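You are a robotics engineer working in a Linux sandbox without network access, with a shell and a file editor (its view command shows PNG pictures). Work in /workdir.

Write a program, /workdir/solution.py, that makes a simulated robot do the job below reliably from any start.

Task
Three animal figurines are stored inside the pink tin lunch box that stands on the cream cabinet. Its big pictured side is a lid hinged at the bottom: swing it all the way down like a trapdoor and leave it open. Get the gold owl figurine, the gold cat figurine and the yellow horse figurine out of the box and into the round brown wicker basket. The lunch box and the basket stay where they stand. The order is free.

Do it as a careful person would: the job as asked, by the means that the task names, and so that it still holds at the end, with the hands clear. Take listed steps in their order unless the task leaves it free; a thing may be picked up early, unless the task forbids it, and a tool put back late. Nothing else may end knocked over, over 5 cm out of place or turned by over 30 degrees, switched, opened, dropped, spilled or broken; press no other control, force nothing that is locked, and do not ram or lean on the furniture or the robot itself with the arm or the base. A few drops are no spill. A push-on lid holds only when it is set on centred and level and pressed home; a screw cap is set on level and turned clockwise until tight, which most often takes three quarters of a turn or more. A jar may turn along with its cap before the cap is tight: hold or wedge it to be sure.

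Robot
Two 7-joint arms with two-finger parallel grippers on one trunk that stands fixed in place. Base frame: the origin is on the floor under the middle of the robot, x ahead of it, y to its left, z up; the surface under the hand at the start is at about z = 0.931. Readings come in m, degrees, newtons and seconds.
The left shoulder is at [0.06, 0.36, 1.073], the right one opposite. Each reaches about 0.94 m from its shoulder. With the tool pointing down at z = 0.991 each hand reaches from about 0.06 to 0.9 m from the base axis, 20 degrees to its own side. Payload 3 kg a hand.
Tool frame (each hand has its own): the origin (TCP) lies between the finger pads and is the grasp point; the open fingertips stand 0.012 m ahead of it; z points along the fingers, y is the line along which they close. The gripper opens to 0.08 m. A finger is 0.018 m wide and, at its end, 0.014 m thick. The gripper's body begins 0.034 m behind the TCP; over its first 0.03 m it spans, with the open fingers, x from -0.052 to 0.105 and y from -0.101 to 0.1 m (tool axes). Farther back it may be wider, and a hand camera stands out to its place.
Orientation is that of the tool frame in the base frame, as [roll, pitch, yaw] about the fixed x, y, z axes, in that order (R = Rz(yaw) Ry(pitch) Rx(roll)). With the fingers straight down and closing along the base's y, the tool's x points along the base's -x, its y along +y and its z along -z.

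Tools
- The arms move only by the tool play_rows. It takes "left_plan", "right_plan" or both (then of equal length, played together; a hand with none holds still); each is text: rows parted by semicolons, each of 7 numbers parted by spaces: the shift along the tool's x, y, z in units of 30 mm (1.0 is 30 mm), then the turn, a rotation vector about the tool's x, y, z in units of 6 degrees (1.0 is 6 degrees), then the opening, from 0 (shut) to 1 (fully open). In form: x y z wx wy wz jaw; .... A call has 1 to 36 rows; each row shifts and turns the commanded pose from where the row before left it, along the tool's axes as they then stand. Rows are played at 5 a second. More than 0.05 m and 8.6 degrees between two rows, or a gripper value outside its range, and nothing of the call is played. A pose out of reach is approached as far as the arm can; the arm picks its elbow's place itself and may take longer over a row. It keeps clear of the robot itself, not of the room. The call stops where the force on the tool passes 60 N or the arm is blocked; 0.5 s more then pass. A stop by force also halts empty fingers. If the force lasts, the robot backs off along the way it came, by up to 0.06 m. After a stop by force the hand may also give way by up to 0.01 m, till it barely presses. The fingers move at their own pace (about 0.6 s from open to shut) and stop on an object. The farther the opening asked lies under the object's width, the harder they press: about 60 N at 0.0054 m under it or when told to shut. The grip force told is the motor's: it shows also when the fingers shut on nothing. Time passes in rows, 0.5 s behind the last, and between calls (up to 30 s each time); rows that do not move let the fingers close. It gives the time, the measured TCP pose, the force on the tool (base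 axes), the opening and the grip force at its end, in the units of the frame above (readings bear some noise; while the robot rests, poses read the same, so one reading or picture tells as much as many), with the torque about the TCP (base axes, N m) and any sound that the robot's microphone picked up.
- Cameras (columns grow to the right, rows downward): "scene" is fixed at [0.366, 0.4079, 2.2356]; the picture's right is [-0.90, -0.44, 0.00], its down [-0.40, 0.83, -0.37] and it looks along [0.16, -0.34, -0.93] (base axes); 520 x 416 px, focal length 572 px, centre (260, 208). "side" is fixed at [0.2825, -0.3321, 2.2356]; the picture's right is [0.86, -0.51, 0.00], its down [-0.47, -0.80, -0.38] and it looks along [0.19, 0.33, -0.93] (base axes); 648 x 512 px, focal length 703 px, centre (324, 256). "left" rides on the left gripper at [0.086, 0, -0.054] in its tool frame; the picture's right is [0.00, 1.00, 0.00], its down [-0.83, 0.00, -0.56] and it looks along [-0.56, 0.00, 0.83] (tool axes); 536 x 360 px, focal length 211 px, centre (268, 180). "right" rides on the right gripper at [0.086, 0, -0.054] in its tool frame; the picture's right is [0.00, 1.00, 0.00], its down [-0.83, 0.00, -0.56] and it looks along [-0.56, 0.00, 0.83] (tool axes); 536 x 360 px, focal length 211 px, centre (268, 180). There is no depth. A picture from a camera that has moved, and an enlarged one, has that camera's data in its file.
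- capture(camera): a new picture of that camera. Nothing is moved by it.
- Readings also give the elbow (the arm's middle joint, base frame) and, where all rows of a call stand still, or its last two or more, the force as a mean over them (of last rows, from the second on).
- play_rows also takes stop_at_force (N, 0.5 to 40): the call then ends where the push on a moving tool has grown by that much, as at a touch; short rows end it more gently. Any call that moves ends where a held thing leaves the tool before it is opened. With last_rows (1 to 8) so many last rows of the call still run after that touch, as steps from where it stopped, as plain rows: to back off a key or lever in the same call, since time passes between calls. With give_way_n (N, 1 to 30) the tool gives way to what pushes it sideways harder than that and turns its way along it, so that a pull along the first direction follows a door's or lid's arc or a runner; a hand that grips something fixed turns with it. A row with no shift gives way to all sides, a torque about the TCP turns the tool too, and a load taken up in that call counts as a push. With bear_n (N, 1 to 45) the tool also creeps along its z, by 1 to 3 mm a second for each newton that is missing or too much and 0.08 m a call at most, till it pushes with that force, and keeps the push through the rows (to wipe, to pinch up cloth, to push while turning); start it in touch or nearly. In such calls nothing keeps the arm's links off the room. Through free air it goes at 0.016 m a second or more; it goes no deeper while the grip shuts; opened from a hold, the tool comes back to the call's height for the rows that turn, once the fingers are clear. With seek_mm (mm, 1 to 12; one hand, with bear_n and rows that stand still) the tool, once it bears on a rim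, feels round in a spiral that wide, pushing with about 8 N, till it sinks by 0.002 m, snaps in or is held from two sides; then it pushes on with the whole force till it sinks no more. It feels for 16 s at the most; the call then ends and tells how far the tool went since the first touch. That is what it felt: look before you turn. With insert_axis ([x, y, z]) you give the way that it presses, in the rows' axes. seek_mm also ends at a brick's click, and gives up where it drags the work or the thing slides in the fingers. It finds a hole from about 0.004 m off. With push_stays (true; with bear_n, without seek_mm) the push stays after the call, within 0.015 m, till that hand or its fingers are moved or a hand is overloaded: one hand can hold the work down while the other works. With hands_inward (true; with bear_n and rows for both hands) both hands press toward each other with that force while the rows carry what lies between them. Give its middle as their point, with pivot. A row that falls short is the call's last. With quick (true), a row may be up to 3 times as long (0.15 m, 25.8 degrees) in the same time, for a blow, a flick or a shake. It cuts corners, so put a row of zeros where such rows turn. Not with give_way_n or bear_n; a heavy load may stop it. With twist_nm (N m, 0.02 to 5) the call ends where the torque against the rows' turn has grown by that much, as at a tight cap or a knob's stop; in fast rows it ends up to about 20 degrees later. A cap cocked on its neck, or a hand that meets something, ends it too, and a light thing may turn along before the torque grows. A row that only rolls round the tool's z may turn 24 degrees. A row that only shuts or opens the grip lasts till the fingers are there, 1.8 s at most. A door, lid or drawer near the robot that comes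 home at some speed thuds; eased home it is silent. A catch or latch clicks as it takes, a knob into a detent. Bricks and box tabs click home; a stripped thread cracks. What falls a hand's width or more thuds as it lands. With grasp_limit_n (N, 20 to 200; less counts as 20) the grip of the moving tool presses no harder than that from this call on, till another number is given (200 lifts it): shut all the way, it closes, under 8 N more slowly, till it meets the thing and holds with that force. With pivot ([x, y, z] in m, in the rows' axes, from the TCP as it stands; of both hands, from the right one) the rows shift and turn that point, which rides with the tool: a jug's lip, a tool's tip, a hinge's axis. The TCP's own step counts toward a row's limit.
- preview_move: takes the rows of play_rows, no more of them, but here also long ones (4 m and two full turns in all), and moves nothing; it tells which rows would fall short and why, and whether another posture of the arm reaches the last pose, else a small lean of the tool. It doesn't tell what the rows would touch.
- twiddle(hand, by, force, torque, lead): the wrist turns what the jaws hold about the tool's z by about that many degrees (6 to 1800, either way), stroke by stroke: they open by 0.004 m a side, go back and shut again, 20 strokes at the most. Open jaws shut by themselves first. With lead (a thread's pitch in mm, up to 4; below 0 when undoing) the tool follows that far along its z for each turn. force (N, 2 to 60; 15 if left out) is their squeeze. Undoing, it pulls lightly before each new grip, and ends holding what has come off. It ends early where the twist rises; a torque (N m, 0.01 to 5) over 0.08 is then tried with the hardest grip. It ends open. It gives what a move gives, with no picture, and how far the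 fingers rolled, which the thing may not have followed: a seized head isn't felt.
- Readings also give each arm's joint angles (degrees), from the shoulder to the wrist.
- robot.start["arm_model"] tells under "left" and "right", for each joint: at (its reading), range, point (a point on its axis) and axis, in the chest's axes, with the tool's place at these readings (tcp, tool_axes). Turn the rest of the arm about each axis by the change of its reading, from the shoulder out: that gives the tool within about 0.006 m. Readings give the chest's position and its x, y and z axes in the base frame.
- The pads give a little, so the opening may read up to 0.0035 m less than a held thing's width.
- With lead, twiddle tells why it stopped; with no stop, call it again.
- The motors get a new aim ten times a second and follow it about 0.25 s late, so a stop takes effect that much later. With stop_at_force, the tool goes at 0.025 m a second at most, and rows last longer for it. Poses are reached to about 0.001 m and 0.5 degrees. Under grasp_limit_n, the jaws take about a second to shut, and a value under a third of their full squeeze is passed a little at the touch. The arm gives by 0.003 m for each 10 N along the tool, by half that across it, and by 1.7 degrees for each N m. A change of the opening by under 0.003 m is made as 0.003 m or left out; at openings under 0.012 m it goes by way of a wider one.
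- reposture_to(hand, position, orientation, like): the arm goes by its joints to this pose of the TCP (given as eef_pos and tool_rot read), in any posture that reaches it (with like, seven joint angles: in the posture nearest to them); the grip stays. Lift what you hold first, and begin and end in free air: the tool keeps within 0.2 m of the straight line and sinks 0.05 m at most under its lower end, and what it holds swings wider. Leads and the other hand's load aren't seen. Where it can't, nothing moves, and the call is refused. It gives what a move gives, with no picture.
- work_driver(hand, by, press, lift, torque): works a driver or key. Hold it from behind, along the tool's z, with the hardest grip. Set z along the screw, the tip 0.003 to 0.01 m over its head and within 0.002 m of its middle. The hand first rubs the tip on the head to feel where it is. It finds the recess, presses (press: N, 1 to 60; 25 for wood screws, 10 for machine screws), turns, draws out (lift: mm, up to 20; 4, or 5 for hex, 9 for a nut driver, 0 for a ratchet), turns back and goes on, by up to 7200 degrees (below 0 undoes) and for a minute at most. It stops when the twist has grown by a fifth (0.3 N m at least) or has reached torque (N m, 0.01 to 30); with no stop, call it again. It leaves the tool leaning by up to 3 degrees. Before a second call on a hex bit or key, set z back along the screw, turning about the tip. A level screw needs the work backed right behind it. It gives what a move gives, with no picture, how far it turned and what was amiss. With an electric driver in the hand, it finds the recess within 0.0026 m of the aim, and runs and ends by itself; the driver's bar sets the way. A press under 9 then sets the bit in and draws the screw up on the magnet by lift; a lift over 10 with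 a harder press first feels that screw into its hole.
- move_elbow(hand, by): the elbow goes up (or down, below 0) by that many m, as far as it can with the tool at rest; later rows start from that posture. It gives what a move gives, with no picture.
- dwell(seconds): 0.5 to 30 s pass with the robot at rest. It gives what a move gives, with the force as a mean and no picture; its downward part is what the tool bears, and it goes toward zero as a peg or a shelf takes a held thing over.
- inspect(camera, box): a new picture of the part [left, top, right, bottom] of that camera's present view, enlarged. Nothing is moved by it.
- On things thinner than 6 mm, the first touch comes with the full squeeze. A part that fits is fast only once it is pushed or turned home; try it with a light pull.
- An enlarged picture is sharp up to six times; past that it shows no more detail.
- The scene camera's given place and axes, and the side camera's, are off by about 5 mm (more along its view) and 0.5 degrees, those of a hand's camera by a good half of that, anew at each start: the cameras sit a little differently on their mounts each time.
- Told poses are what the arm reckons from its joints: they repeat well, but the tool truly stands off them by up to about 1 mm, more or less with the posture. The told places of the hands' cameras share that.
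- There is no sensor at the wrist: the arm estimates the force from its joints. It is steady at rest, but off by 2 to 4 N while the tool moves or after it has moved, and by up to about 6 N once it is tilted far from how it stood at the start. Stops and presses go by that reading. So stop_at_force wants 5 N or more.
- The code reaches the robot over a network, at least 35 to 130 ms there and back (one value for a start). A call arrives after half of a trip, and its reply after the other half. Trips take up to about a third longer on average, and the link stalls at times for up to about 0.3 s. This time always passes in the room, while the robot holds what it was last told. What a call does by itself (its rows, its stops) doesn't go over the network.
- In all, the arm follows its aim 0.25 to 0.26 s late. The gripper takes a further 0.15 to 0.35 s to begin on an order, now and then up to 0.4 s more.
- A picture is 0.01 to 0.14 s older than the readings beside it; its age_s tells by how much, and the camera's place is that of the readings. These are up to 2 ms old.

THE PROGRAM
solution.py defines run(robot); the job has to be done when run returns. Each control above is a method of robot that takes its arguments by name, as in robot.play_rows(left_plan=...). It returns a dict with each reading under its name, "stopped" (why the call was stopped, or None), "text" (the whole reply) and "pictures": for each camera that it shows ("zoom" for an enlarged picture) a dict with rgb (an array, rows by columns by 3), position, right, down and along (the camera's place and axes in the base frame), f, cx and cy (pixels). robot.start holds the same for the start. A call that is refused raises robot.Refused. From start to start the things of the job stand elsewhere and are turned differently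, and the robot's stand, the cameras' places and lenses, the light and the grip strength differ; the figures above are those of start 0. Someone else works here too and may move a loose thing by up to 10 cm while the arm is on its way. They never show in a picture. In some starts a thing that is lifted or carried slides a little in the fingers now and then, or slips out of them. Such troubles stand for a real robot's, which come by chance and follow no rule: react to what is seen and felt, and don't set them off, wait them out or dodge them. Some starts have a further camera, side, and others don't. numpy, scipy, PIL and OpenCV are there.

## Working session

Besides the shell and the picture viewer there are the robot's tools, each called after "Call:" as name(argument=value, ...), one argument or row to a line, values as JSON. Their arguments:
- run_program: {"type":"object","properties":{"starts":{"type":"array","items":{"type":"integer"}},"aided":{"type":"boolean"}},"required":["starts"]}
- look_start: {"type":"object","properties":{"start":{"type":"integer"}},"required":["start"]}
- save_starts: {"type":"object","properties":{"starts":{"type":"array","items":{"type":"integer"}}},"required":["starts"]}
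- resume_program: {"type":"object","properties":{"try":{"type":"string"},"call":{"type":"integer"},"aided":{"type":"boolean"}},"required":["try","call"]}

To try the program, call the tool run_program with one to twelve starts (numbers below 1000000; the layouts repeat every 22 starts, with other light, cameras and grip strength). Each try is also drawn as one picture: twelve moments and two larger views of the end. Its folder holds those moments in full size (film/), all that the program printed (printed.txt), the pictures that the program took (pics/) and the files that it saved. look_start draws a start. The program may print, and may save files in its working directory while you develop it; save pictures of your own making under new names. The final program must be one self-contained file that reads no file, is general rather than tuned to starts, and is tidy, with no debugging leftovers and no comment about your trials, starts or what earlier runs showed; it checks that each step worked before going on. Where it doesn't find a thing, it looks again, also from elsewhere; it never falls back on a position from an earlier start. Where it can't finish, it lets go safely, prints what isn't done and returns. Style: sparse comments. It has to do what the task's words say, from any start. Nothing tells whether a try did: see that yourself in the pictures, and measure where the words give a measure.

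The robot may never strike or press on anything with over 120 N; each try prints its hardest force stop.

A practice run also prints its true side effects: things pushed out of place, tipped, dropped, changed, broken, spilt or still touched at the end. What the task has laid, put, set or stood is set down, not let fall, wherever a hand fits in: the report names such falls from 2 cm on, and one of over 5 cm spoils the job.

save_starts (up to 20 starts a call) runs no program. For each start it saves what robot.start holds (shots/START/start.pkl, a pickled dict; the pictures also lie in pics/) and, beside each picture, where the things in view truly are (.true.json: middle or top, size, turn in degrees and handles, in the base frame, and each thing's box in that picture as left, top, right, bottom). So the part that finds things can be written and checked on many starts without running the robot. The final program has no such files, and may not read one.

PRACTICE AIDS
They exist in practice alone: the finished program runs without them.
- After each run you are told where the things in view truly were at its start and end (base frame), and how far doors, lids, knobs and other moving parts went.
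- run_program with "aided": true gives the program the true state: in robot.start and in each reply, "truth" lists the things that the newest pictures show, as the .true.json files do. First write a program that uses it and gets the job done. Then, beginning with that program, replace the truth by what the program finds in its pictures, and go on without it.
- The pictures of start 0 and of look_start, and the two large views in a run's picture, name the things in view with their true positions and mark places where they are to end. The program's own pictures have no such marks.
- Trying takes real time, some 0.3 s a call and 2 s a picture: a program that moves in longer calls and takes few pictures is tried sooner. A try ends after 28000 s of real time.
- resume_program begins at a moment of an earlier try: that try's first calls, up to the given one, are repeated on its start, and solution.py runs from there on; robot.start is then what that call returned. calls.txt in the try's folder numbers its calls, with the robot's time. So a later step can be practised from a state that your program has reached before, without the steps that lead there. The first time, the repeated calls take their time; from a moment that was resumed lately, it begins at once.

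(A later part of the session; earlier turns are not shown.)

```bash
cd /workdir && cat dev/p8_job.py
```

```text
# ---------------------------------------------------------------- the job

TURN = 3  # setbacks after which another figurine gets its turn


class Job:
    def __init__(self, robot):
        self.rig = Rig(robot)
        self.watch = Watch(self.rig)
        self.room = self.watch.room
        self.lookouts = {hand: self.rig.joints(hand) for hand in HANDS}
        self.setbacks = dict.fromkeys(("lid", *SHAPES), 0.0)
        self.troubles = {}

    def survey(self):
        """Looks round from where the hands are, and if that fails from other places."""
        for share in (0, 0.3, 0.15, 0.6):
            try:
                return self.watch.survey()
            except Trouble:
                for hand in sorted(HANDS, key=self.rig.parked):
                    with suppress(Trouble):
                        self.rig.travel(self.room, hand, share * PARKED + (1 - share) * self.lookouts[hand])
        return self.watch.survey()

    def lid_is_open(self):
        return self.room.box is not None and self.room.box.angle > 84

    def open_lid(self):
        rig, room = self.rig, self.room
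        option, hand, posture = plan_lid(rig, room)
        rig.bring(room, hand, posture)
        self.watch.check(self.watch.glance(hand))
        (above, near, inside, *arc), openings = lid_stroke(room.box, *option)
        rig.set_opening(hand, openings[0])
        for aside in (0, 0.002, -0.002, 0.004):
            shift = aside * room.box.frame[:3, 0]
            rig.move(hand, [shifted(near, shift)], speed=0.06)
            rig.follow(hand, [shifted(inside, shift)], speed=0.015, stop_at_force=6)
            if rig.short_of(hand, shifted(inside, shift)) < 0.005:
                break
        else:
            rig.move(hand, [above], openings=[FULL_OPEN])
            raise Astray("the finger didn't get behind the lid")
        rig.follow(hand, arc, speed=0.05, openings=openings[3:])
        out = shifted(rig.tool(hand), -0.02 * room.box.frame[:3, 0])
        rig.follow(hand, [out], speed=0.012)
        rig.follow(hand, [shifted(out, 0.12 * UP)])
        room.box = replace(room.box, angle=88)
        self.watch.examine(room.box.point(0.02, 0, 0), 0.11)

    def in_basket(self, name):
        return name in self.room.figures and self.room.basket.holds(self.room.figures[name])

    def advance(self, name):
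        """Takes a figurine one stage on: out onto the lid, or into the basket."""
        if name in self.watch.missing:
            self.watch.search(name)
            return
        transfer = plan_transfer(self.rig, self.room, self.room.figures[name], bold=self.setbacks[name] >= TURN)
        self.rig.bring(self.room, transfer.hand, transfer.posture)
        transfer = self.line_up(name, transfer)
        try:
            self.grip(name, transfer)
            self.carry(name, transfer)
        except Trouble:
            self.watch.lose(name)
            raise
        finally:
            self.let_go(name, transfer.hand)
        self.confirm(name, transfer)

    def line_up(self, name, transfer):
        """Looks at the figurine once more and centres the fingers on it."""
        rig, watch, hand, planned = self.rig, self.watch, transfer.hand, self.room.figures[name]
        rig.move(hand, [transfer.ready])
        watch.check(watch.glance(hand))
        score, seen = watch.compare(planned, [watch.look(hand, planned.middle, 0.07)], 0.003)
        grasp = seen.frame @ np.linalg.inv(planned.frame) @ transfer.grasp
        off = to_local(transfer.grasp, grasp[:3, 3])
        if score < LIKELY or abs(off[1]) > 0.004 or norm(off) > 0.005 + 0.001 * min(self.setbacks[name], 3):
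            watch.lose(name)
            raise Trouble(f"the {name} isn't where it was")
        shift = off[1] * transfer.grasp[:3, 1]
        self.room.figures[name] = planned.shifted(shift)
        return replace(transfer, grasp=shifted(transfer.grasp, shift),
                       way=[shifted(transfer.way[0], shift), *transfer.way[1:]])

    def grip(self, name, transfer):
        rig, hand = self.rig, transfer.hand
        rig.set_opening(hand, transfer.opening)
        rig.move(hand, [backed_off(transfer.grasp), backed_off(transfer.grasp, 0.04)], speed=0.06)
        rig.follow(hand, [transfer.grasp], speed=0.025, stop_at_force=7)
        if rig.short_of(hand, transfer.grasp) > 0.005:
            raise Trouble(f"the hand didn't get to the {name}")
        if transfer.width:
            rig.set_opening(hand, 0, grasp_limit_n=40)
            least = transfer.width - (0.008 if transfer.basket else 0.014)
            if not max(least, 0.004) < rig.width(hand) < transfer.width + 0.006:
                raise Trouble(f"the {name} wasn't gripped")

    def carry(self, name, transfer):
        rig, room, hand, figure = self.rig, self.room, transfer.hand, self.room.figures[name]
        start, width, trail = rig.tool(hand), rig.width(hand), []

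        def go(way):
            for corner in way:
                if abs(rig.width(hand) - width) > 0.003 and len(trail) < 2:
                    raise Trouble(f"the {name} slid in the fingers")
                rig.move(hand, [corner], speed=0.06 if rig.short_of(hand, corner) < 0.1 else 0.12)
                if transfer.basket:
                    trail.append(corner)

        def note_place():
            room.figures[name] = replace(figure, frame=rig.tool(hand) @ np.linalg.inv(start) @ figure.frame)

        def go_over_basket():
            go(transfer.way)
            note_place()
            self.watch.check_basket(self.watch.glance(hand))
            return room.basket.foot - transfer.basket.foot

        try:
            if transfer.basket:
                shift = go_over_basket()
                if norm(shift) > 0.01:
                    transfer = plan_onward(rig, room, room.figures[name], transfer)
                    shift = go_over_basket()
                transfer = replace(transfer, way=[shifted(transfer.way[-1], shift)], goal=shifted(transfer.goal, shift))
            go(transfer.way)
            self.set_down(hand, transfer.goal, 0.001 if transfer.fall else 0.004)
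        except Trouble:
            rig.settle()
            if rig.width(hand) > 0.003:
                for other in filter(self.in_basket, room.without(name).figures):
                    self.watch.lose(other)
                rig.follow(hand, trail[::-1], speed=0.08)
                here = rig.tool(hand)
                rig.follow(hand, [shifted(here, (start[2, 3] - here[2, 3]) * UP)], stop_at_force=6)
            raise
        finally:
            note_place()

    def set_down(self, hand, goal, beyond):
        rig = self.rig
        for _ in range(3):
            before = rig.short_of(hand, goal)
            if before > 0.025:
                rig.follow(hand, [shifted(goal, 0.012 * UP)], speed=0.025, stop_at_force=7)
            if rig.width(hand) < 0.003:
                raise Trouble("the figurine slipped from the fingers")
            if rig.short_of(hand, goal) < 0.025:
                rig.follow(hand, [shifted(goal, -beyond * UP)], speed=0.012, stop_at_force=6)
                return
            if before - rig.short_of(hand, goal) < 0.006:
                break
        raise Trouble("something is in the way where the figurine should stand")

    def let_go(self, name, hand):
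        rig = self.rig
        rig.set_opening(hand, rig.width(hand) + 0.012 if rig.opening[hand] == 0 else rig.opening[hand])
        rig.follow(hand, plan_retreat(self.room.without(name), rig.tool(hand), rig.opening[hand]), speed=0.08)
        rig.set_opening(hand, FULL_OPEN)

    def confirm(self, name, transfer):
        """Looks whether the figurine is where it was put; after the last one, whether all are in the basket."""
        watch, figure = self.watch, settled(self.room.figures[name], self.room)
        watch.lose(name)
        watch.check([watch.look(transfer.hand)])
        score, _ = watch.compare(figure, [watch.look(transfer.hand, figure.middle, 0.08)], 0.003)
        if score > LIKELY and transfer.width:
            watch.regain(figure)
        if not self.undone():
            watch.examine(self.room.basket.foot, 0.09)

    def undone(self):
        return ["lid"] * (not self.lid_is_open()) + [name for name in SHAPES if not self.in_basket(name)]

    def rank(self, name):
        """The lid comes first, then a figurine just lost. The rest take turns, those outside the box ahead."""
        figure = self.room.figures.get(name)
        just_lost = not figure and not isinstance(self.troubles.get(name), Stuck)
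        return name != "lid", not just_lost, self.setbacks[name] // TURN, bool(figure and self.room.box.holds(figure))

    def work(self):
        self.survey()
        while hopeful := [name for name in self.undone() if self.setbacks[name] < 5 * TURN]:
            name = min(hopeful, key=self.rank)
            self.troubles.pop(name, None)
            try:
                if name == "lid":
                    self.open_lid()
                elif self.lid_is_open():
                    self.advance(name)
                else:
                    return
                self.setbacks[name] += 0.25
            except Trouble as why:
                self.troubles[name] = why
                self.setbacks[name] += TURN if isinstance(why, Stuck) else 1
                if isinstance(why, Astray):
                    self.survey()

    def finish(self):
        for hand in HANDS:
            try:
                self.rig.park(self.room, hand)
            except Trouble as why:
                print(f"The {hand} arm isn't drawn back: {why}.")
        for name in self.undone():
            lack = "the lid isn't open" if name == "lid" else f"the {name} isn't in the basket"
            print(f"Not done: {lack} ({self.troubles.get(name, 'not got to')}).")


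def run(robot):
    job = Job(robot)
    try:
        job.work()
    except Trouble as why:
        print(f"Giving up: {why}.")
    job.finish()
```

```bash
cd /workdir && cat dev/p1_geometry.py dev/p2_arm.py dev/p3_room.py
```

```text
"""Open the lunch box and move its three figurines into the basket."""
from contextlib import suppress
from dataclasses import dataclass, field, replace
from functools import partial
from itertools import product
from operator import attrgetter, itemgetter

import cv2
import numpy as np
from scipy import ndimage
from scipy.linalg import block_diag
from scipy.sparse.csgraph import dijkstra
from scipy.spatial import ConvexHull
from scipy.spatial.transform import Rotation

EX, EY, UP = np.eye(3)
HANDS = ("left", "right")
FULL_OPEN = 0.08
TIP = 0.012
FINGER = 0.014
PARKED = np.array([-20.0, -63, 0, 143, 0, 100, -20])
ROUGH_TOP = 0.93
SCORE = itemgetter(0)


class Trouble(Exception):
    """A step didn't work."""


class Stuck(Trouble):
    """Something else is better done first."""


class Astray(Trouble):
    """The box or the basket has to be found anew."""


# ---------------------------------------------------------------- geometry

def norm(v):
    return np.sqrt(np.einsum("...i,...i", v, v))


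def unit(v):
    return v / norm(v)[..., None]


def heading(degrees):
    a = np.radians(degrees)
    return np.stack([np.cos(a), np.sin(a), np.zeros_like(a)], -1)


def turn(axis, degrees):
    return Rotation.from_rotvec(np.multiply.outer(degrees, axis), degrees=True).as_matrix()


def pose(place, axes=np.eye(3)):
    out = np.zeros(np.broadcast_shapes(np.shape(place)[:-1], axes.shape[:-2]) + (4, 4))
    out[..., :3, :3], out[..., :3, 3], out[..., 3, 3] = axes, place, 1
    return out


def aim(place, z, x):
    z = unit(z)
    x = unit(x - z * (x @ z))
    return pose(place, np.column_stack([x, np.cross(z, x), z]))


def shifted(frame, by):
    return pose(frame[..., :3, 3] + by, frame[..., :3, :3])


def to_world(frame, points):
    return points @ np.swapaxes(frame[..., :3, :3], -1, -2) + frame[..., None, :3, 3]


def to_local(frame, points):
    return (points - frame[:3, 3]) @ frame[:3, :3]


def twist(a, b):
    """Rotation vector in degrees that leads from frame a to frame b, in a's axes."""
    return Rotation.from_matrix(a[:3, :3].T @ b[:3, :3]).as_rotvec(degrees=True)


def between(a, b, count):
    share = np.arange(1, count + 1) / count
    places = a[:3, 3] + np.outer(share, b[:3, 3] - a[:3, 3])
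    return list(pose(places, a[:3, :3] @ turn(twist(a, b), share)))


def row_of_balls(a, b, radius, count):
    return np.column_stack([np.linspace(a, b, count), np.full(count, radius)])


def placed(frame, balls):
    return np.column_stack([to_world(frame, balls[:, :3]), balls[:, 3]])


def grown(balls, by):
    return balls + (0, 0, 0, by)


def block_distance(points, low, high):
    over = np.maximum(np.asarray(low) - points, points - np.asarray(high))
    deepest = np.maximum(np.maximum(over[..., 0], over[..., 1]), over[..., 2])
    return np.where(deepest > 0, norm(np.maximum(over, 0)), deepest)


def balls_distance(points, balls):
    gap = np.full(points.shape[:-1], np.inf)
    for ball in balls:
        gap = np.minimum(gap, norm(points - ball[:3]) - ball[3])
    return gap


def globe(count):
    height = np.linspace(-1, 1, count)[:, None]
    return heading(137.5 * np.arange(count)) * np.sqrt(1 - height ** 2) + height * UP


def wrapped(points):
    """Points spread over the convex hull of the given ones."""
    faces, middle = ConvexHull(points).equations, points.mean(0)
    rays = globe(1200) * points.std(0)
    return middle + rays / (rays @ faces[:, :3].T / -(faces @ (*middle, 1))).max(1, keepdims=True)


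def ring_strokes(middle, radius, count):
    """Strokes are pairs of points close together; they stand for bits of an edge."""
    return middle + radius * heading(np.linspace(0, 360, count, endpoint=False)[:, None] + (0, 0.5))


def line_strokes(a, b, count):
    share = (np.arange(count) + 0.5)[:, None, None] / count + np.array([[0], [0.001]])
    return a + share * (b - a)


def block_strokes(low, high, eye, counts):
    """Strokes along a block's edges, and how many of the two faces at each are turned to the eye."""
    bounds, strokes, facing = np.array([low, high]), [], []
    for axis, i, j in product(range(3), (0, 1), (0, 1)):
        sides = np.roll([[0, i, j], [1, i, j]], axis, 1)
        ends = bounds[sides, range(3)]
        strokes.append(line_strokes(*ends, counts[axis]))
        facing += [np.delete((eye > ends[0]) == sides[0], axis).sum()] * counts[axis]
    return np.vstack(strokes), np.array(facing)


# ---------------------------------------------------------------- the robot's shape and kinematics

PALM = np.vstack(
    [row_of_balls((x, -0.092, -0.043), (x, 0.092, -0.043), 0.009, 19) for x in (-0.012, 0.012)]
    + [row_of_balls((0, -0.078, -0.058), (0, 0.078, -0.058), 0.024, 9),
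       row_of_balls((0, -0.075, -0.085), (0, 0.075, -0.085), 0.031, 6),
       row_of_balls((0, -0.075, -0.125), (0, 0.075, -0.125), 0.03, 4),
       row_of_balls((0, 0, -0.115), (0, 0, -0.15), 0.047, 2),
       row_of_balls((0.04, 0, -0.092), (0.07, 0, -0.077), 0.011, 3),
       row_of_balls((0.092, -0.006, -0.065), (0.092, 0.006, -0.065), 0.019, 2)]
    + [row_of_balls((-0.043, y, -0.051), (-0.043, y, -0.078), 0.011, 3) for y in (-0.009, 0.009)])
WRIST = row_of_balls((0, 0, -0.17), (0, 0, -0.25), 0.045, 3)
HAND_OUTLINE = np.vstack([
    row_of_balls((0, -0.08, -0.06), (0, 0.08, -0.06), 0.033, 6),
    row_of_balls((0, -0.07, -0.115), (0, 0.07, -0.115), 0.04, 2),
    row_of_balls((0, -0.045, -0.006), (0, 0.045, -0.006), 0.021, 4),
    [(0, 0, -0.125, 0.052), (0.092, 0, -0.065, 0.024), (-0.035, 0, -0.064, 0.03)]])


def finger_balls(opening):
    one = np.vstack(
        [row_of_balls((x, 0.007, 0.005), (x, 0.007, -0.005), 0.007, 3) for x in (-0.003, 0.003)]
        + [row_of_balls((x, 0.012, -0.013), (x, 0.021, -0.031), 0.006, 4) for x in (-0.004, 0.004)]
        + [row_of_balls((x, 0.003, 0.009), (x, 0.011, 0.009), 0.003, 2) for x in (-0.006, 0.006)])
    one[:, 1] += opening / 2
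    return np.vstack([one, one * (1, -1, 1, 1)])


@dataclass
class Fingers:
    """The edges of the pads and fingers as the hand's own camera sees them."""
    tool: np.ndarray
    opening: float
    CORNERS = np.array([(9, 1, 7.9), (9, 9.4, 8), (9, 8.9, -6.6), (-9, 8.6, -6.8), (-9, 1, -6.7),
                        (9, 17.3, -9.8), (9, 28.3, -25.5)]) / 1000

    def changed(self, by):
        return Fingers(self.tool, self.opening + by[0])

    def outline(self, _eye):
        corners = self.CORNERS + self.opening / 2 * EY
        one = np.vstack([line_strokes(corners[i], corners[i + 1], 6) for i in (0, 1, 2, 3, 5)])
        return to_world(self.tool, np.vstack([one, one * (1, -1, 1)])), np.ones(2 * len(one), bool)


class Arm:
    """Kinematics of one arm, for many postures (rows of joint angles in degrees) at once."""

    def __init__(self, hand, start):
        model = start["arm_model"][hand]
        chest = pose(start["chest position"], np.array(start["chest axes"]).T)
        self.zero = np.array(model["at"])
        self.low, self.high = np.array(model["range"]).T
        self.points = to_world(chest, np.array(model["point"]))
        self.axes = unit(np.array(model["axis"]) @ chest[:3, :3].T)
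        x, _, z = np.array(model["tool_axes"])
        self.tool = chest @ aim(model["tcp"], z, x)
        self.shoulder = self.points[0]
        self.side = np.sign(self.shoulder[1])
        self.links = self.link_balls()
        self.radii = np.concatenate([balls[:, 3] for _, balls in self.links])
        self.stock = np.random.default_rng(1).uniform((-70, -70, -100, 30, -160, -25, self.low[6]),
                                                      (110, 85, 100, 168, 160, 150, self.high[6]), (80000, 7))
        tools = self.tool_at(self.stock)
        useful = (tools[:, 0, 3] > 0.1) & (np.abs(tools[:, 2, 3] - self.shoulder[2] - 0.1) < 0.35)
        self.stock, self.keys = self.stock[useful], self.key(tools[useful])

    @staticmethod
    def key(tools):
        return np.hstack([tools[:, :3, 3], 0.25 * tools[:, :3, 2], 0.12 * tools[:, :3, 0]])

    def guesses(self, goals, count):
        """For each goal, stock postures that bring the tool near it."""
        apart = (self.keys ** 2).sum(1) - 2 * self.key(goals) @ self.keys.T
        return self.stock[np.argpartition(apart, count, axis=1)[:, :count]]

    def within_reach(self, tools):
        z = tools[..., :3, 2]
        wrist = tools[..., :3, 3] - 0.207 * z - self.shoulder
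        along = (wrist * z).sum(-1)
        return np.hypot(along, norm(wrist - along[..., None] * z) - 0.088) < 0.715

    def link_balls(self):
        shoulder, _, upper, elbow, wrist, _, _ = self.points
        along = self.axes[4] * np.sign(self.axes[4] @ (wrist - elbow))
        bulge = -self.side * self.axes[5]
        return [
            (2, row_of_balls(shoulder, upper, 0.07, 4)),
            (3, row_of_balls(elbow - 0.055 * self.axes[3], elbow + 0.055 * self.axes[3], 0.065, 2)),
            (4, row_of_balls(wrist - 0.33 * along, wrist - 0.21 * along, 0.06, 3)),
            (4, row_of_balls(wrist - 0.17 * along + 0.04 * bulge, wrist - 0.07 * along + 0.08 * bulge, 0.047, 3)),
            (4, row_of_balls(wrist, wrist + 0.08 * bulge, 0.055, 3)),
            (5, placed(self.tool, WRIST)),
            (6, placed(self.tool, HAND_OUTLINE))]

    def chain(self, q):
        frames, frame = [], np.eye(4)
        for axis, point, angle in zip(self.axes, self.points, np.radians(q - self.zero).T):
            cross = np.cross(np.eye(3), axis)
            rotation = (np.eye(3) + np.multiply.outer(np.sin(angle), cross)
                        + np.multiply.outer(1 - np.cos(angle), cross @ cross))
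            frame = frame @ pose(point - rotation @ point, rotation)
            frames.append(frame)
        return frames

    def tool_at(self, q):
        return self.chain(q)[-1] @ self.tool

    def centres(self, q):
        frames = self.chain(q)
        return np.concatenate([to_world(frames[i], balls[:, :3]) for i, balls in self.links], -2)

    def solve(self, q, goals, rounds):
        """Damped least squares from the postures q; also tells which of them arrived."""
        for _ in range(rounds):
            frames = self.chain(q)
            tool = frames[-1] @ self.tool
            spin = Rotation.from_matrix(goals[:, :3, :3] @ np.swapaxes(tool[:, :3, :3], 1, 2)).as_rotvec()
            error = np.hstack([goals[:, :3, 3] - tool[:, :3, 3], 0.3 * spin])
            jacobian = np.empty((len(q), 7, 6))
            for i, frame in enumerate(frames):
                axis = frame[:, :3, :3] @ self.axes[i]
                lever = tool[:, :3, 3] - frame[:, :3, :3] @ self.points[i] - frame[:, :3, 3]
                jacobian[:, i] = np.hstack([np.cross(axis, lever), 0.3 * axis])
            damping = (1e-5 + 0.1 * norm(error) ** 2)[:, None, None] * np.eye(6)
            weights = np.linalg.solve(np.swapaxes(jacobian, 1, 2) @ jacobian + damping, error[..., None])
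            q = np.clip(q + np.degrees(jacobian @ weights)[..., 0], self.low + 4, self.high - 4)
        return q, norm(error) < 0.001

    def strain(self, q):
        """Grows near joint limits, at full stretch and with a low elbow."""
        margin = np.minimum(q - self.low, self.high - q) / (70, 25, 70, 25, 25, 25, 25)
        elbow = to_world(self.chain(q)[2], self.points[3:4])[:, 0, 2] - self.shoulder[2]
        return ((np.maximum(1 - margin, 0) ** 2) @ (6, 1, 6, 1, 1, 1, 1) + 2 * np.maximum((55 - q[:, 3]) / 25, 0) ** 2
                + 4 * np.maximum(0.18 - elbow, 0))


# ---------------------------------------------------------------- the things of the job

@dataclass
class Grip:
    point: tuple
    width: float
    leeway: float = 0.0  # how far the closing direction may differ from the bearing
    bearing: float = 90.0
    cost: float = 0.0


@dataclass
class Shape:
    """A figurine at nominal size: a round foot and ellipsoids (middle, half axes, pitch); it faces +x."""
    foot_radius: float
    foot_height: float
    parts: list
    grips: list
    plump: bool = False  # the fingers find no hollows in it

    def __post_init__(self):
        half = self.foot_height / 2
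        rim = heading(np.arange(0, 360, 30.0)) * (self.foot_radius - half) + half * UP
        balls = [np.column_stack([rim, np.full(len(rim), half)])]
        for middle, size, pitch in self.parts:
            longest, radius = np.argmax(size), np.sort(size)[1]
            reach = turn(EY, pitch)[:, longest] * (size[longest] - radius) * 0.8
            count = 1 if size[longest] < 1.2 * radius else 2 if size[longest] < 2.5 * radius else 3
            balls.append(row_of_balls(middle - reach * (count > 1), middle + reach, radius, count))
        self.balls = np.vstack(balls)
        self.middles = np.array([middle for middle, _, _ in self.parts])
        self.stretches = np.array([turn(EY, pitch) * size for _, size, pitch in self.parts])
        self.shrinks = np.linalg.inv(self.stretches)
        counts = [int(4 + 550 * size.sum()) for _, size, _ in self.parts]
        self.owners = np.repeat(np.arange(len(counts)), counts)
        self.circles = np.vstack([ring_strokes(0, 1, count) for count in counts])
        self.skin, self.normals = self.surface()
        self.bulk = wrapped(self.skin) if self.plump else self.skin

    def surface(self):
        """Points spread over the surface, and the normals there; ears and eyes give no hold and have none."""
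        points, normals = [], []
        for (middle, size, _), stretch, shrink in zip(self.parts, self.stretches, self.shrinks):
            rays = globe(int(1.7e5 * size.sum() ** 2))
            points.append(middle + rays @ stretch.T)
            normals.append(unit(rays @ shrink) * (size.max() > 0.008))
        outward = heading(np.arange(0, 360, 8.0))
        for height, inset in product((0, self.foot_height), (0, 0.001, 0.004, 0.007)):
            points.append(outward * (self.foot_radius - inset) + height * UP)
            normals.append(np.tile(UP if height else -UP, (len(outward), 1)) if inset else outward)
        return np.vstack(points), np.vstack(normals)

    def outline(self, eye):
        """Strokes round each part and round the foot, and which of them lie on the silhouette."""
        eyes = np.einsum("pij,pj->pi", self.shrinks, eye - self.middles)
        near = 1 / norm(eyes)[:, None] ** 2
        side = unit(np.cross(eyes, (0.1, 0.2, 1))) * np.sqrt(np.maximum(1 - near, 0.01))
        centres, firsts, seconds = np.einsum("pij,kpj->kpi", self.stretches,
                                             [eyes * near, side, np.cross(unit(eyes), side)])[:, self.owners, None]
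        body = (self.middles[self.owners, None] + centres
                + self.circles[..., :1] * firsts + self.circles[..., 1:2] * seconds)
        rings = [ring_strokes(self.foot_height * UP, self.foot_radius, 32),
                 ring_strokes(0, self.foot_radius, 32)[:, ::-1]]
        strokes = np.vstack([body, *rings])
        rays = unit((strokes[:, 0] - eye) @ np.swapaxes(self.shrinks, 1, 2))
        covered = (norm(eyes)[:, None] ** 2 - np.einsum("pni,pi->pn", rays, eyes) ** 2 < 0.98).any(0)
        if eye[2] < 0:
            sole = eye + (body[:, 0] - eye) * eye[2] / (eye[2] - body[:, 0, 2:])
            covered[:len(body)] |= norm(sole) < self.foot_radius
        wall = rings[1][:, 1] @ eye > self.foot_radius ** 2
        rims = np.concatenate([wall != (eye[2] > self.foot_height), wall != (eye[2] < 0)])
        flipped = len(body) + np.flatnonzero(np.tile(wall, 2))
        strokes[flipped] = strokes[flipped, ::-1]
        return strokes, np.append(np.ones(len(body), bool), rims) & ~covered


def parts(*rows):
    """Ellipsoids given in mm; one on the left side stands for a pair."""
    return [(np.array([x, side, z]) / 1000, np.array(size) / 1000, pitch)
            for (x, y, z), size, pitch in rows for side in sorted({y, -abs(y)})]


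SHAPES = {
    "horse": Shape(0.0207, 0.006,
                   parts(((0.5, 0, 41.5), (23.5, 8.7, 9), 0), ((16.5, 0, 58), (9, 5, 16), 28),
                         ((31, 0, 70), (13, 4.5, 6), 21), ((21, 3.5, 78), (1.8, 1.4, 4), 0),
                         ((16.3, 5.4, 23), (2.7, 3, 17), 0), ((-15, 5.4, 23), (2.7, 3, 17), 0),
                         ((-22, 0, 36.5), (2.6, 2, 11), 0), ((0, 0, 47.5), (6, 8.7, 4.3), 0)),
                   [Grip((0.021, 0, 0.063), 0.011), Grip((0.005, 0, 0.043), 0.017),
                    Grip((0, 0, 0.042), 0.048, bearing=0, cost=2)]),
    "cat": Shape(0.0232, 0.0075,
                 parts(((-2, 0, 31.7), (18.7, 17.3, 26), 0), ((5.6, 0, 67.5), (13.5, 14.5, 13), 0),
                       ((5, 9, 83), (3, 3.3, 7.7), 0), ((15.7, 7, 21), (4.4, 3.7, 14.4), 0),
                       ((-17.5, -13, 30), (2.7, 2.5, 20), 0)),
                 [Grip((0.0035, 0, 0.0665), 0.03, 30), Grip((-0.002, 0, 0.035), 0.039, 15, cost=1)], plump=True),
    "owl": Shape(0.0203, 0.0075,
                 parts(((0, 0, 32), (17, 18.7, 25.4), 0), ((1.3, 0, 63.5), (14.8, 16.7, 14), 0),
                       ((0.6, 12.5, 78), (2.3, 2.5, 6.5), 0), ((14, 8, 65), (2.7, 5.7, 6.3), 0)),
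                 [Grip((0.0013, 0, 0.0635), 0.0335, 90), Grip((0, 0, 0.032), 0.037, 90)], plump=True),
}


@dataclass
class Figure:
    name: str
    frame: np.ndarray
    scale: float = 1.0

    @property
    def shape(self):
        return SHAPES[self.name]

    @property
    def middle(self):
        return self.frame[:3, 3] + 0.036 * self.scale * self.frame[:3, 2]

    @property
    def upright(self):
        return self.frame[2, 2] > 0.95

    def balls(self):
        return placed(self.frame, self.shape.balls * self.scale)

    def shifted(self, by):
        return Figure(self.name, shifted(self.frame, by), self.scale)

    def changed(self, by):
        axes = turn(by[3:6], 1) @ self.frame[:3, :3]
        place = self.middle + by[:3] - 0.036 * self.scale * axes[:, 2]
        return Figure(self.name, pose(place, axes), self.scale + by[6])

    def outline(self, eye):
        strokes, shown = self.shape.outline(to_local(self.frame, eye) / self.scale)
        return to_world(self.frame, strokes * self.scale), shown


@dataclass
class Box:
    """Its frame lies in the middle of the hinge, x into the box, z up. Sizes are nominal, times scale."""
    frame: np.ndarray
    scale: float
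    angle: float
    HALF, FRONT, BACK, TOP, LID, WALL, HINGE = 0.1065, 0.0032, 0.0873, 0.1706, 0.1706, 0.0013, 0.005

    def up_lid(self, angle):
        return self.frame[:3, :3] @ turn(EY, -angle) @ UP

    def lid_frame(self):
        return self.frame @ pose(np.zeros(3), turn(EY, -self.angle))

    def point(self, *local):
        return self.frame[:3, 3] + self.frame[:3, :3] @ local

    def inland(self, points):
        """How far the points lie inside the ground plan of the box and its open lid."""
        x, y, _ = np.moveaxis(to_local(self.frame, points) / self.scale, -1, 0)
        return np.minimum.reduce([x + self.LID, self.BACK - x, self.HALF - np.abs(y)])

    def holds(self, figure):
        return self.inland(figure.middle) > 0 and to_local(self.frame, figure.middle)[0] > -0.025

    def distance(self, points):
        local = to_local(self.frame, points) / self.scale
        low, high = np.array([(self.FRONT, -self.HALF, -self.HINGE), (self.BACK, self.HALF, self.TOP)])
        hollow = block_distance(local, low + (-1, 0.002, 0.002), high - 0.002)
        walls = np.maximum(block_distance(local, low, high), -hollow)
        walls = np.where(hollow < 0, np.hypot(hollow, np.maximum(self.FRONT - local[..., 0], 0)), walls)
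        handle = block_distance(local, (0.04, -0.048, self.TOP), (0.05, 0.048, self.TOP + 0.029))
        return np.minimum(walls, handle) * self.scale

    def lid_distance(self, points):
        local = to_local(self.lid_frame(), points) / self.scale
        return block_distance(local, (-0.002, -self.HALF, 0), (0.002, self.HALF, self.LID)) * self.scale

    def changed(self, by):
        frame = pose(self.frame[:3, 3] + by[:3], turn(UP, by[3]) @ self.frame[:3, :3])
        return Box(frame, self.scale + by[4], self.angle + by[5])

    def outline(self, eye):
        """Strokes along the edges, and which of them can show from the eye."""
        body, facing = block_strokes((self.FRONT, -self.HALF, -self.HINGE), (self.BACK, self.HALF, self.TOP),
                                     to_local(self.frame, eye) / self.scale, (7, 14, 12))
        near_rim = (body[:, 0, 0] == self.FRONT) & (facing == 2)
        body[near_rim] = np.clip(body[near_rim], (0, self.WALL - self.HALF, -1),
                                 (1, self.HALF - self.WALL, self.TOP - self.WALL))
        shown = (facing > 0) & (body[:, 0, 2] > 0)
        lid, facing = block_strokes((-self.WALL, -self.HALF, 0), (self.WALL, self.HALF, self.LID),
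                                    to_local(self.lid_frame(), eye) / self.scale, (0, 14, 12))
        return (np.vstack([to_world(self.frame, body * self.scale), to_world(self.lid_frame(), lid * self.scale)]),
                np.append(shown, (facing == 1) & (lid[:, 0, 2] > 0)))


@dataclass
class Basket:
    foot: np.ndarray
    radius: float
    height: float
    TAPER, FLOOR, WALL = 0.81, 0.005, 0.004

    def covers(self, points, share=1.0):
        return norm((points - self.foot)[..., :2]) < share * self.radius

    def holds(self, figure):
        return self.covers(figure.middle, 0.8) and figure.middle[2] < self.foot[2] + self.height

    def distance(self, points):
        local = points - self.foot
        flat = np.stack([norm(local[..., :2]), local[..., 2]], -1)
        half = self.WALL / 2
        base = np.array([self.TAPER * self.radius - half, 0])
        wall = np.array([self.radius - half, self.height - half]) - base
        share = np.clip((flat - base) @ wall / (wall @ wall), 0, 1)
        return norm(flat - base - share[..., None] * wall) - half

    def changed(self, by):
        return Basket(self.foot + (*by[:2], 0), self.radius + by[2], self.height + by[3])

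    def outline(self, eye):
        """The outer edge of the far rim, the inner edge of the near one, and the wall's outline."""
        top, away = self.foot + self.height * UP, eye - self.foot
        level = self.radius * (self.TAPER + (1 - self.TAPER) * away[2] / self.height)
        grazing = np.degrees(np.arccos(min(level / norm(away[:2]), 1)))
        bearing = np.degrees(np.arctan2(away[1], away[0]))
        rings = [ring_strokes(top, self.radius, 48), ring_strokes(top, self.radius - self.WALL, 48),
                 ring_strokes(self.foot, self.TAPER * self.radius, 48)]
        near = np.abs((np.arange(48) * 7.5 - bearing + 180) % 360 - 180) < grazing
        sides = [line_strokes(self.foot + self.TAPER * self.radius * side, top + self.radius * side, 6)
                 for side in heading(bearing + np.array([-grazing, grazing]))]
        return np.vstack(rings + sides), np.concatenate([~near, near, near, np.full(12, grazing > 25)])


@dataclass
class Room:
    """What the arms have to keep clear of. The shelf fills x > 0, y > 0 of its frame."""
    table: float
    box: Box = None
    basket: Basket = None
    shelf: np.ndarray = None
    figures: dict = field(default_factory=dict)
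    top: np.ndarray = None  # a frame on the cabinet's top
    edges: tuple = None  # its front, back and right edge in that frame
    with_lid: bool = True

    def without(self, name):
        return replace(self, figures={key: figure for key, figure in self.figures.items() if key != name})

    def with_thing(self, thing):
        if isinstance(thing, Figure):
            return self.without(thing.name)
        return replace(self, box=thing) if isinstance(thing, Box) else replace(self, basket=None)

    def move_box(self, box):
        """Figurines go along with a clear shift; a slight one is taken as a better measurement."""
        for name, figure in self.figures.items():
            if self.box.inland(figure.middle) > 0 and norm(box.frame[:3, 3] - self.box.frame[:3, 3]) > 0.012:
                self.figures[name] = replace(figure, frame=box.frame @ np.linalg.inv(self.box.frame) @ figure.frame)
        self.box, self.table = box, box.frame[2, 3] - Box.HINGE

    def move_basket(self, basket):
        for name, figure in self.figures.items():
            if self.basket.holds(figure):
                self.figures[name] = figure.shifted(basket.foot - self.basket.foot)
        self.basket = basket

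    def shelf_distance(self, points):
        if self.shelf is None:
            return np.full(points.shape[:-1], np.inf)
        return block_distance(to_local(self.shelf, points), (0, 0, -3), (3, 3, 3))

    def distance(self, points, floors=True):
        flat = points.reshape(-1, 3)
        gap = self.shelf_distance(flat)
        if floors:
            gap = np.minimum(gap, flat[:, 2] - self.table)
        things = [(f.middle, 0.15, lambda p, balls=f.balls(): balls_distance(p, balls)) for f in self.figures.values()]
        if self.box:
            things.append((self.box.frame[:3, 3], 0.36, self.box.distance))
            if self.with_lid and floors:
                things.append((self.box.frame[:3, 3], 0.34, self.box.lid_distance))
        if self.basket:
            things.append((self.basket.foot, 0.26, self.basket.distance))
        for middle, reach, distance in things:
            near = norm(flat - middle) < reach
            gap[near] = np.minimum(gap[near], distance(flat[near]))
        return gap.reshape(points.shape[:-1])

    def level(self, points):
        """Height of what a thing at each of the points would rest on."""
        x = to_local(self.box.frame, points)[..., 0]
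        on_tin = np.where(x > 0, 0.002, Box.HINGE + 0.001 - x * np.cos(np.radians(self.box.angle)))
        return self.table + np.where(self.basket.covers(points), Basket.FLOOR, on_tin * (self.box.inland(points) > 0))

    def inland(self, points):
        """How far the points lie inside the edges of the cabinet's top, or of the open lid."""
        x, y, _ = np.moveaxis(to_local(self.top, points), -1, 0)
        front, back, right = self.edges
        return np.maximum(np.minimum.reduce([x - front, back - x, y - right]), self.box.inland(points))

    def shows(self, eye, points):
        """Which of the points aren't hidden from the eye."""
        way, gone, free = unit(eye - points), np.full(len(points), 0.005), np.ones(len(points), bool)
        things = replace(self, table=-1.0, shelf=None)
        for _ in range(24):
            gap = things.distance(points + np.minimum(gone, norm(eye - points))[:, None] * way)
            free &= gap > 0.0004
            gone += np.maximum(gap, 0.0025)
        return free

    def clearance(self, tools, balls, floors=True):
        return (self.distance(to_world(tools, balls[:, :3]), floors) - balls[:, 3]).min(-1)
```

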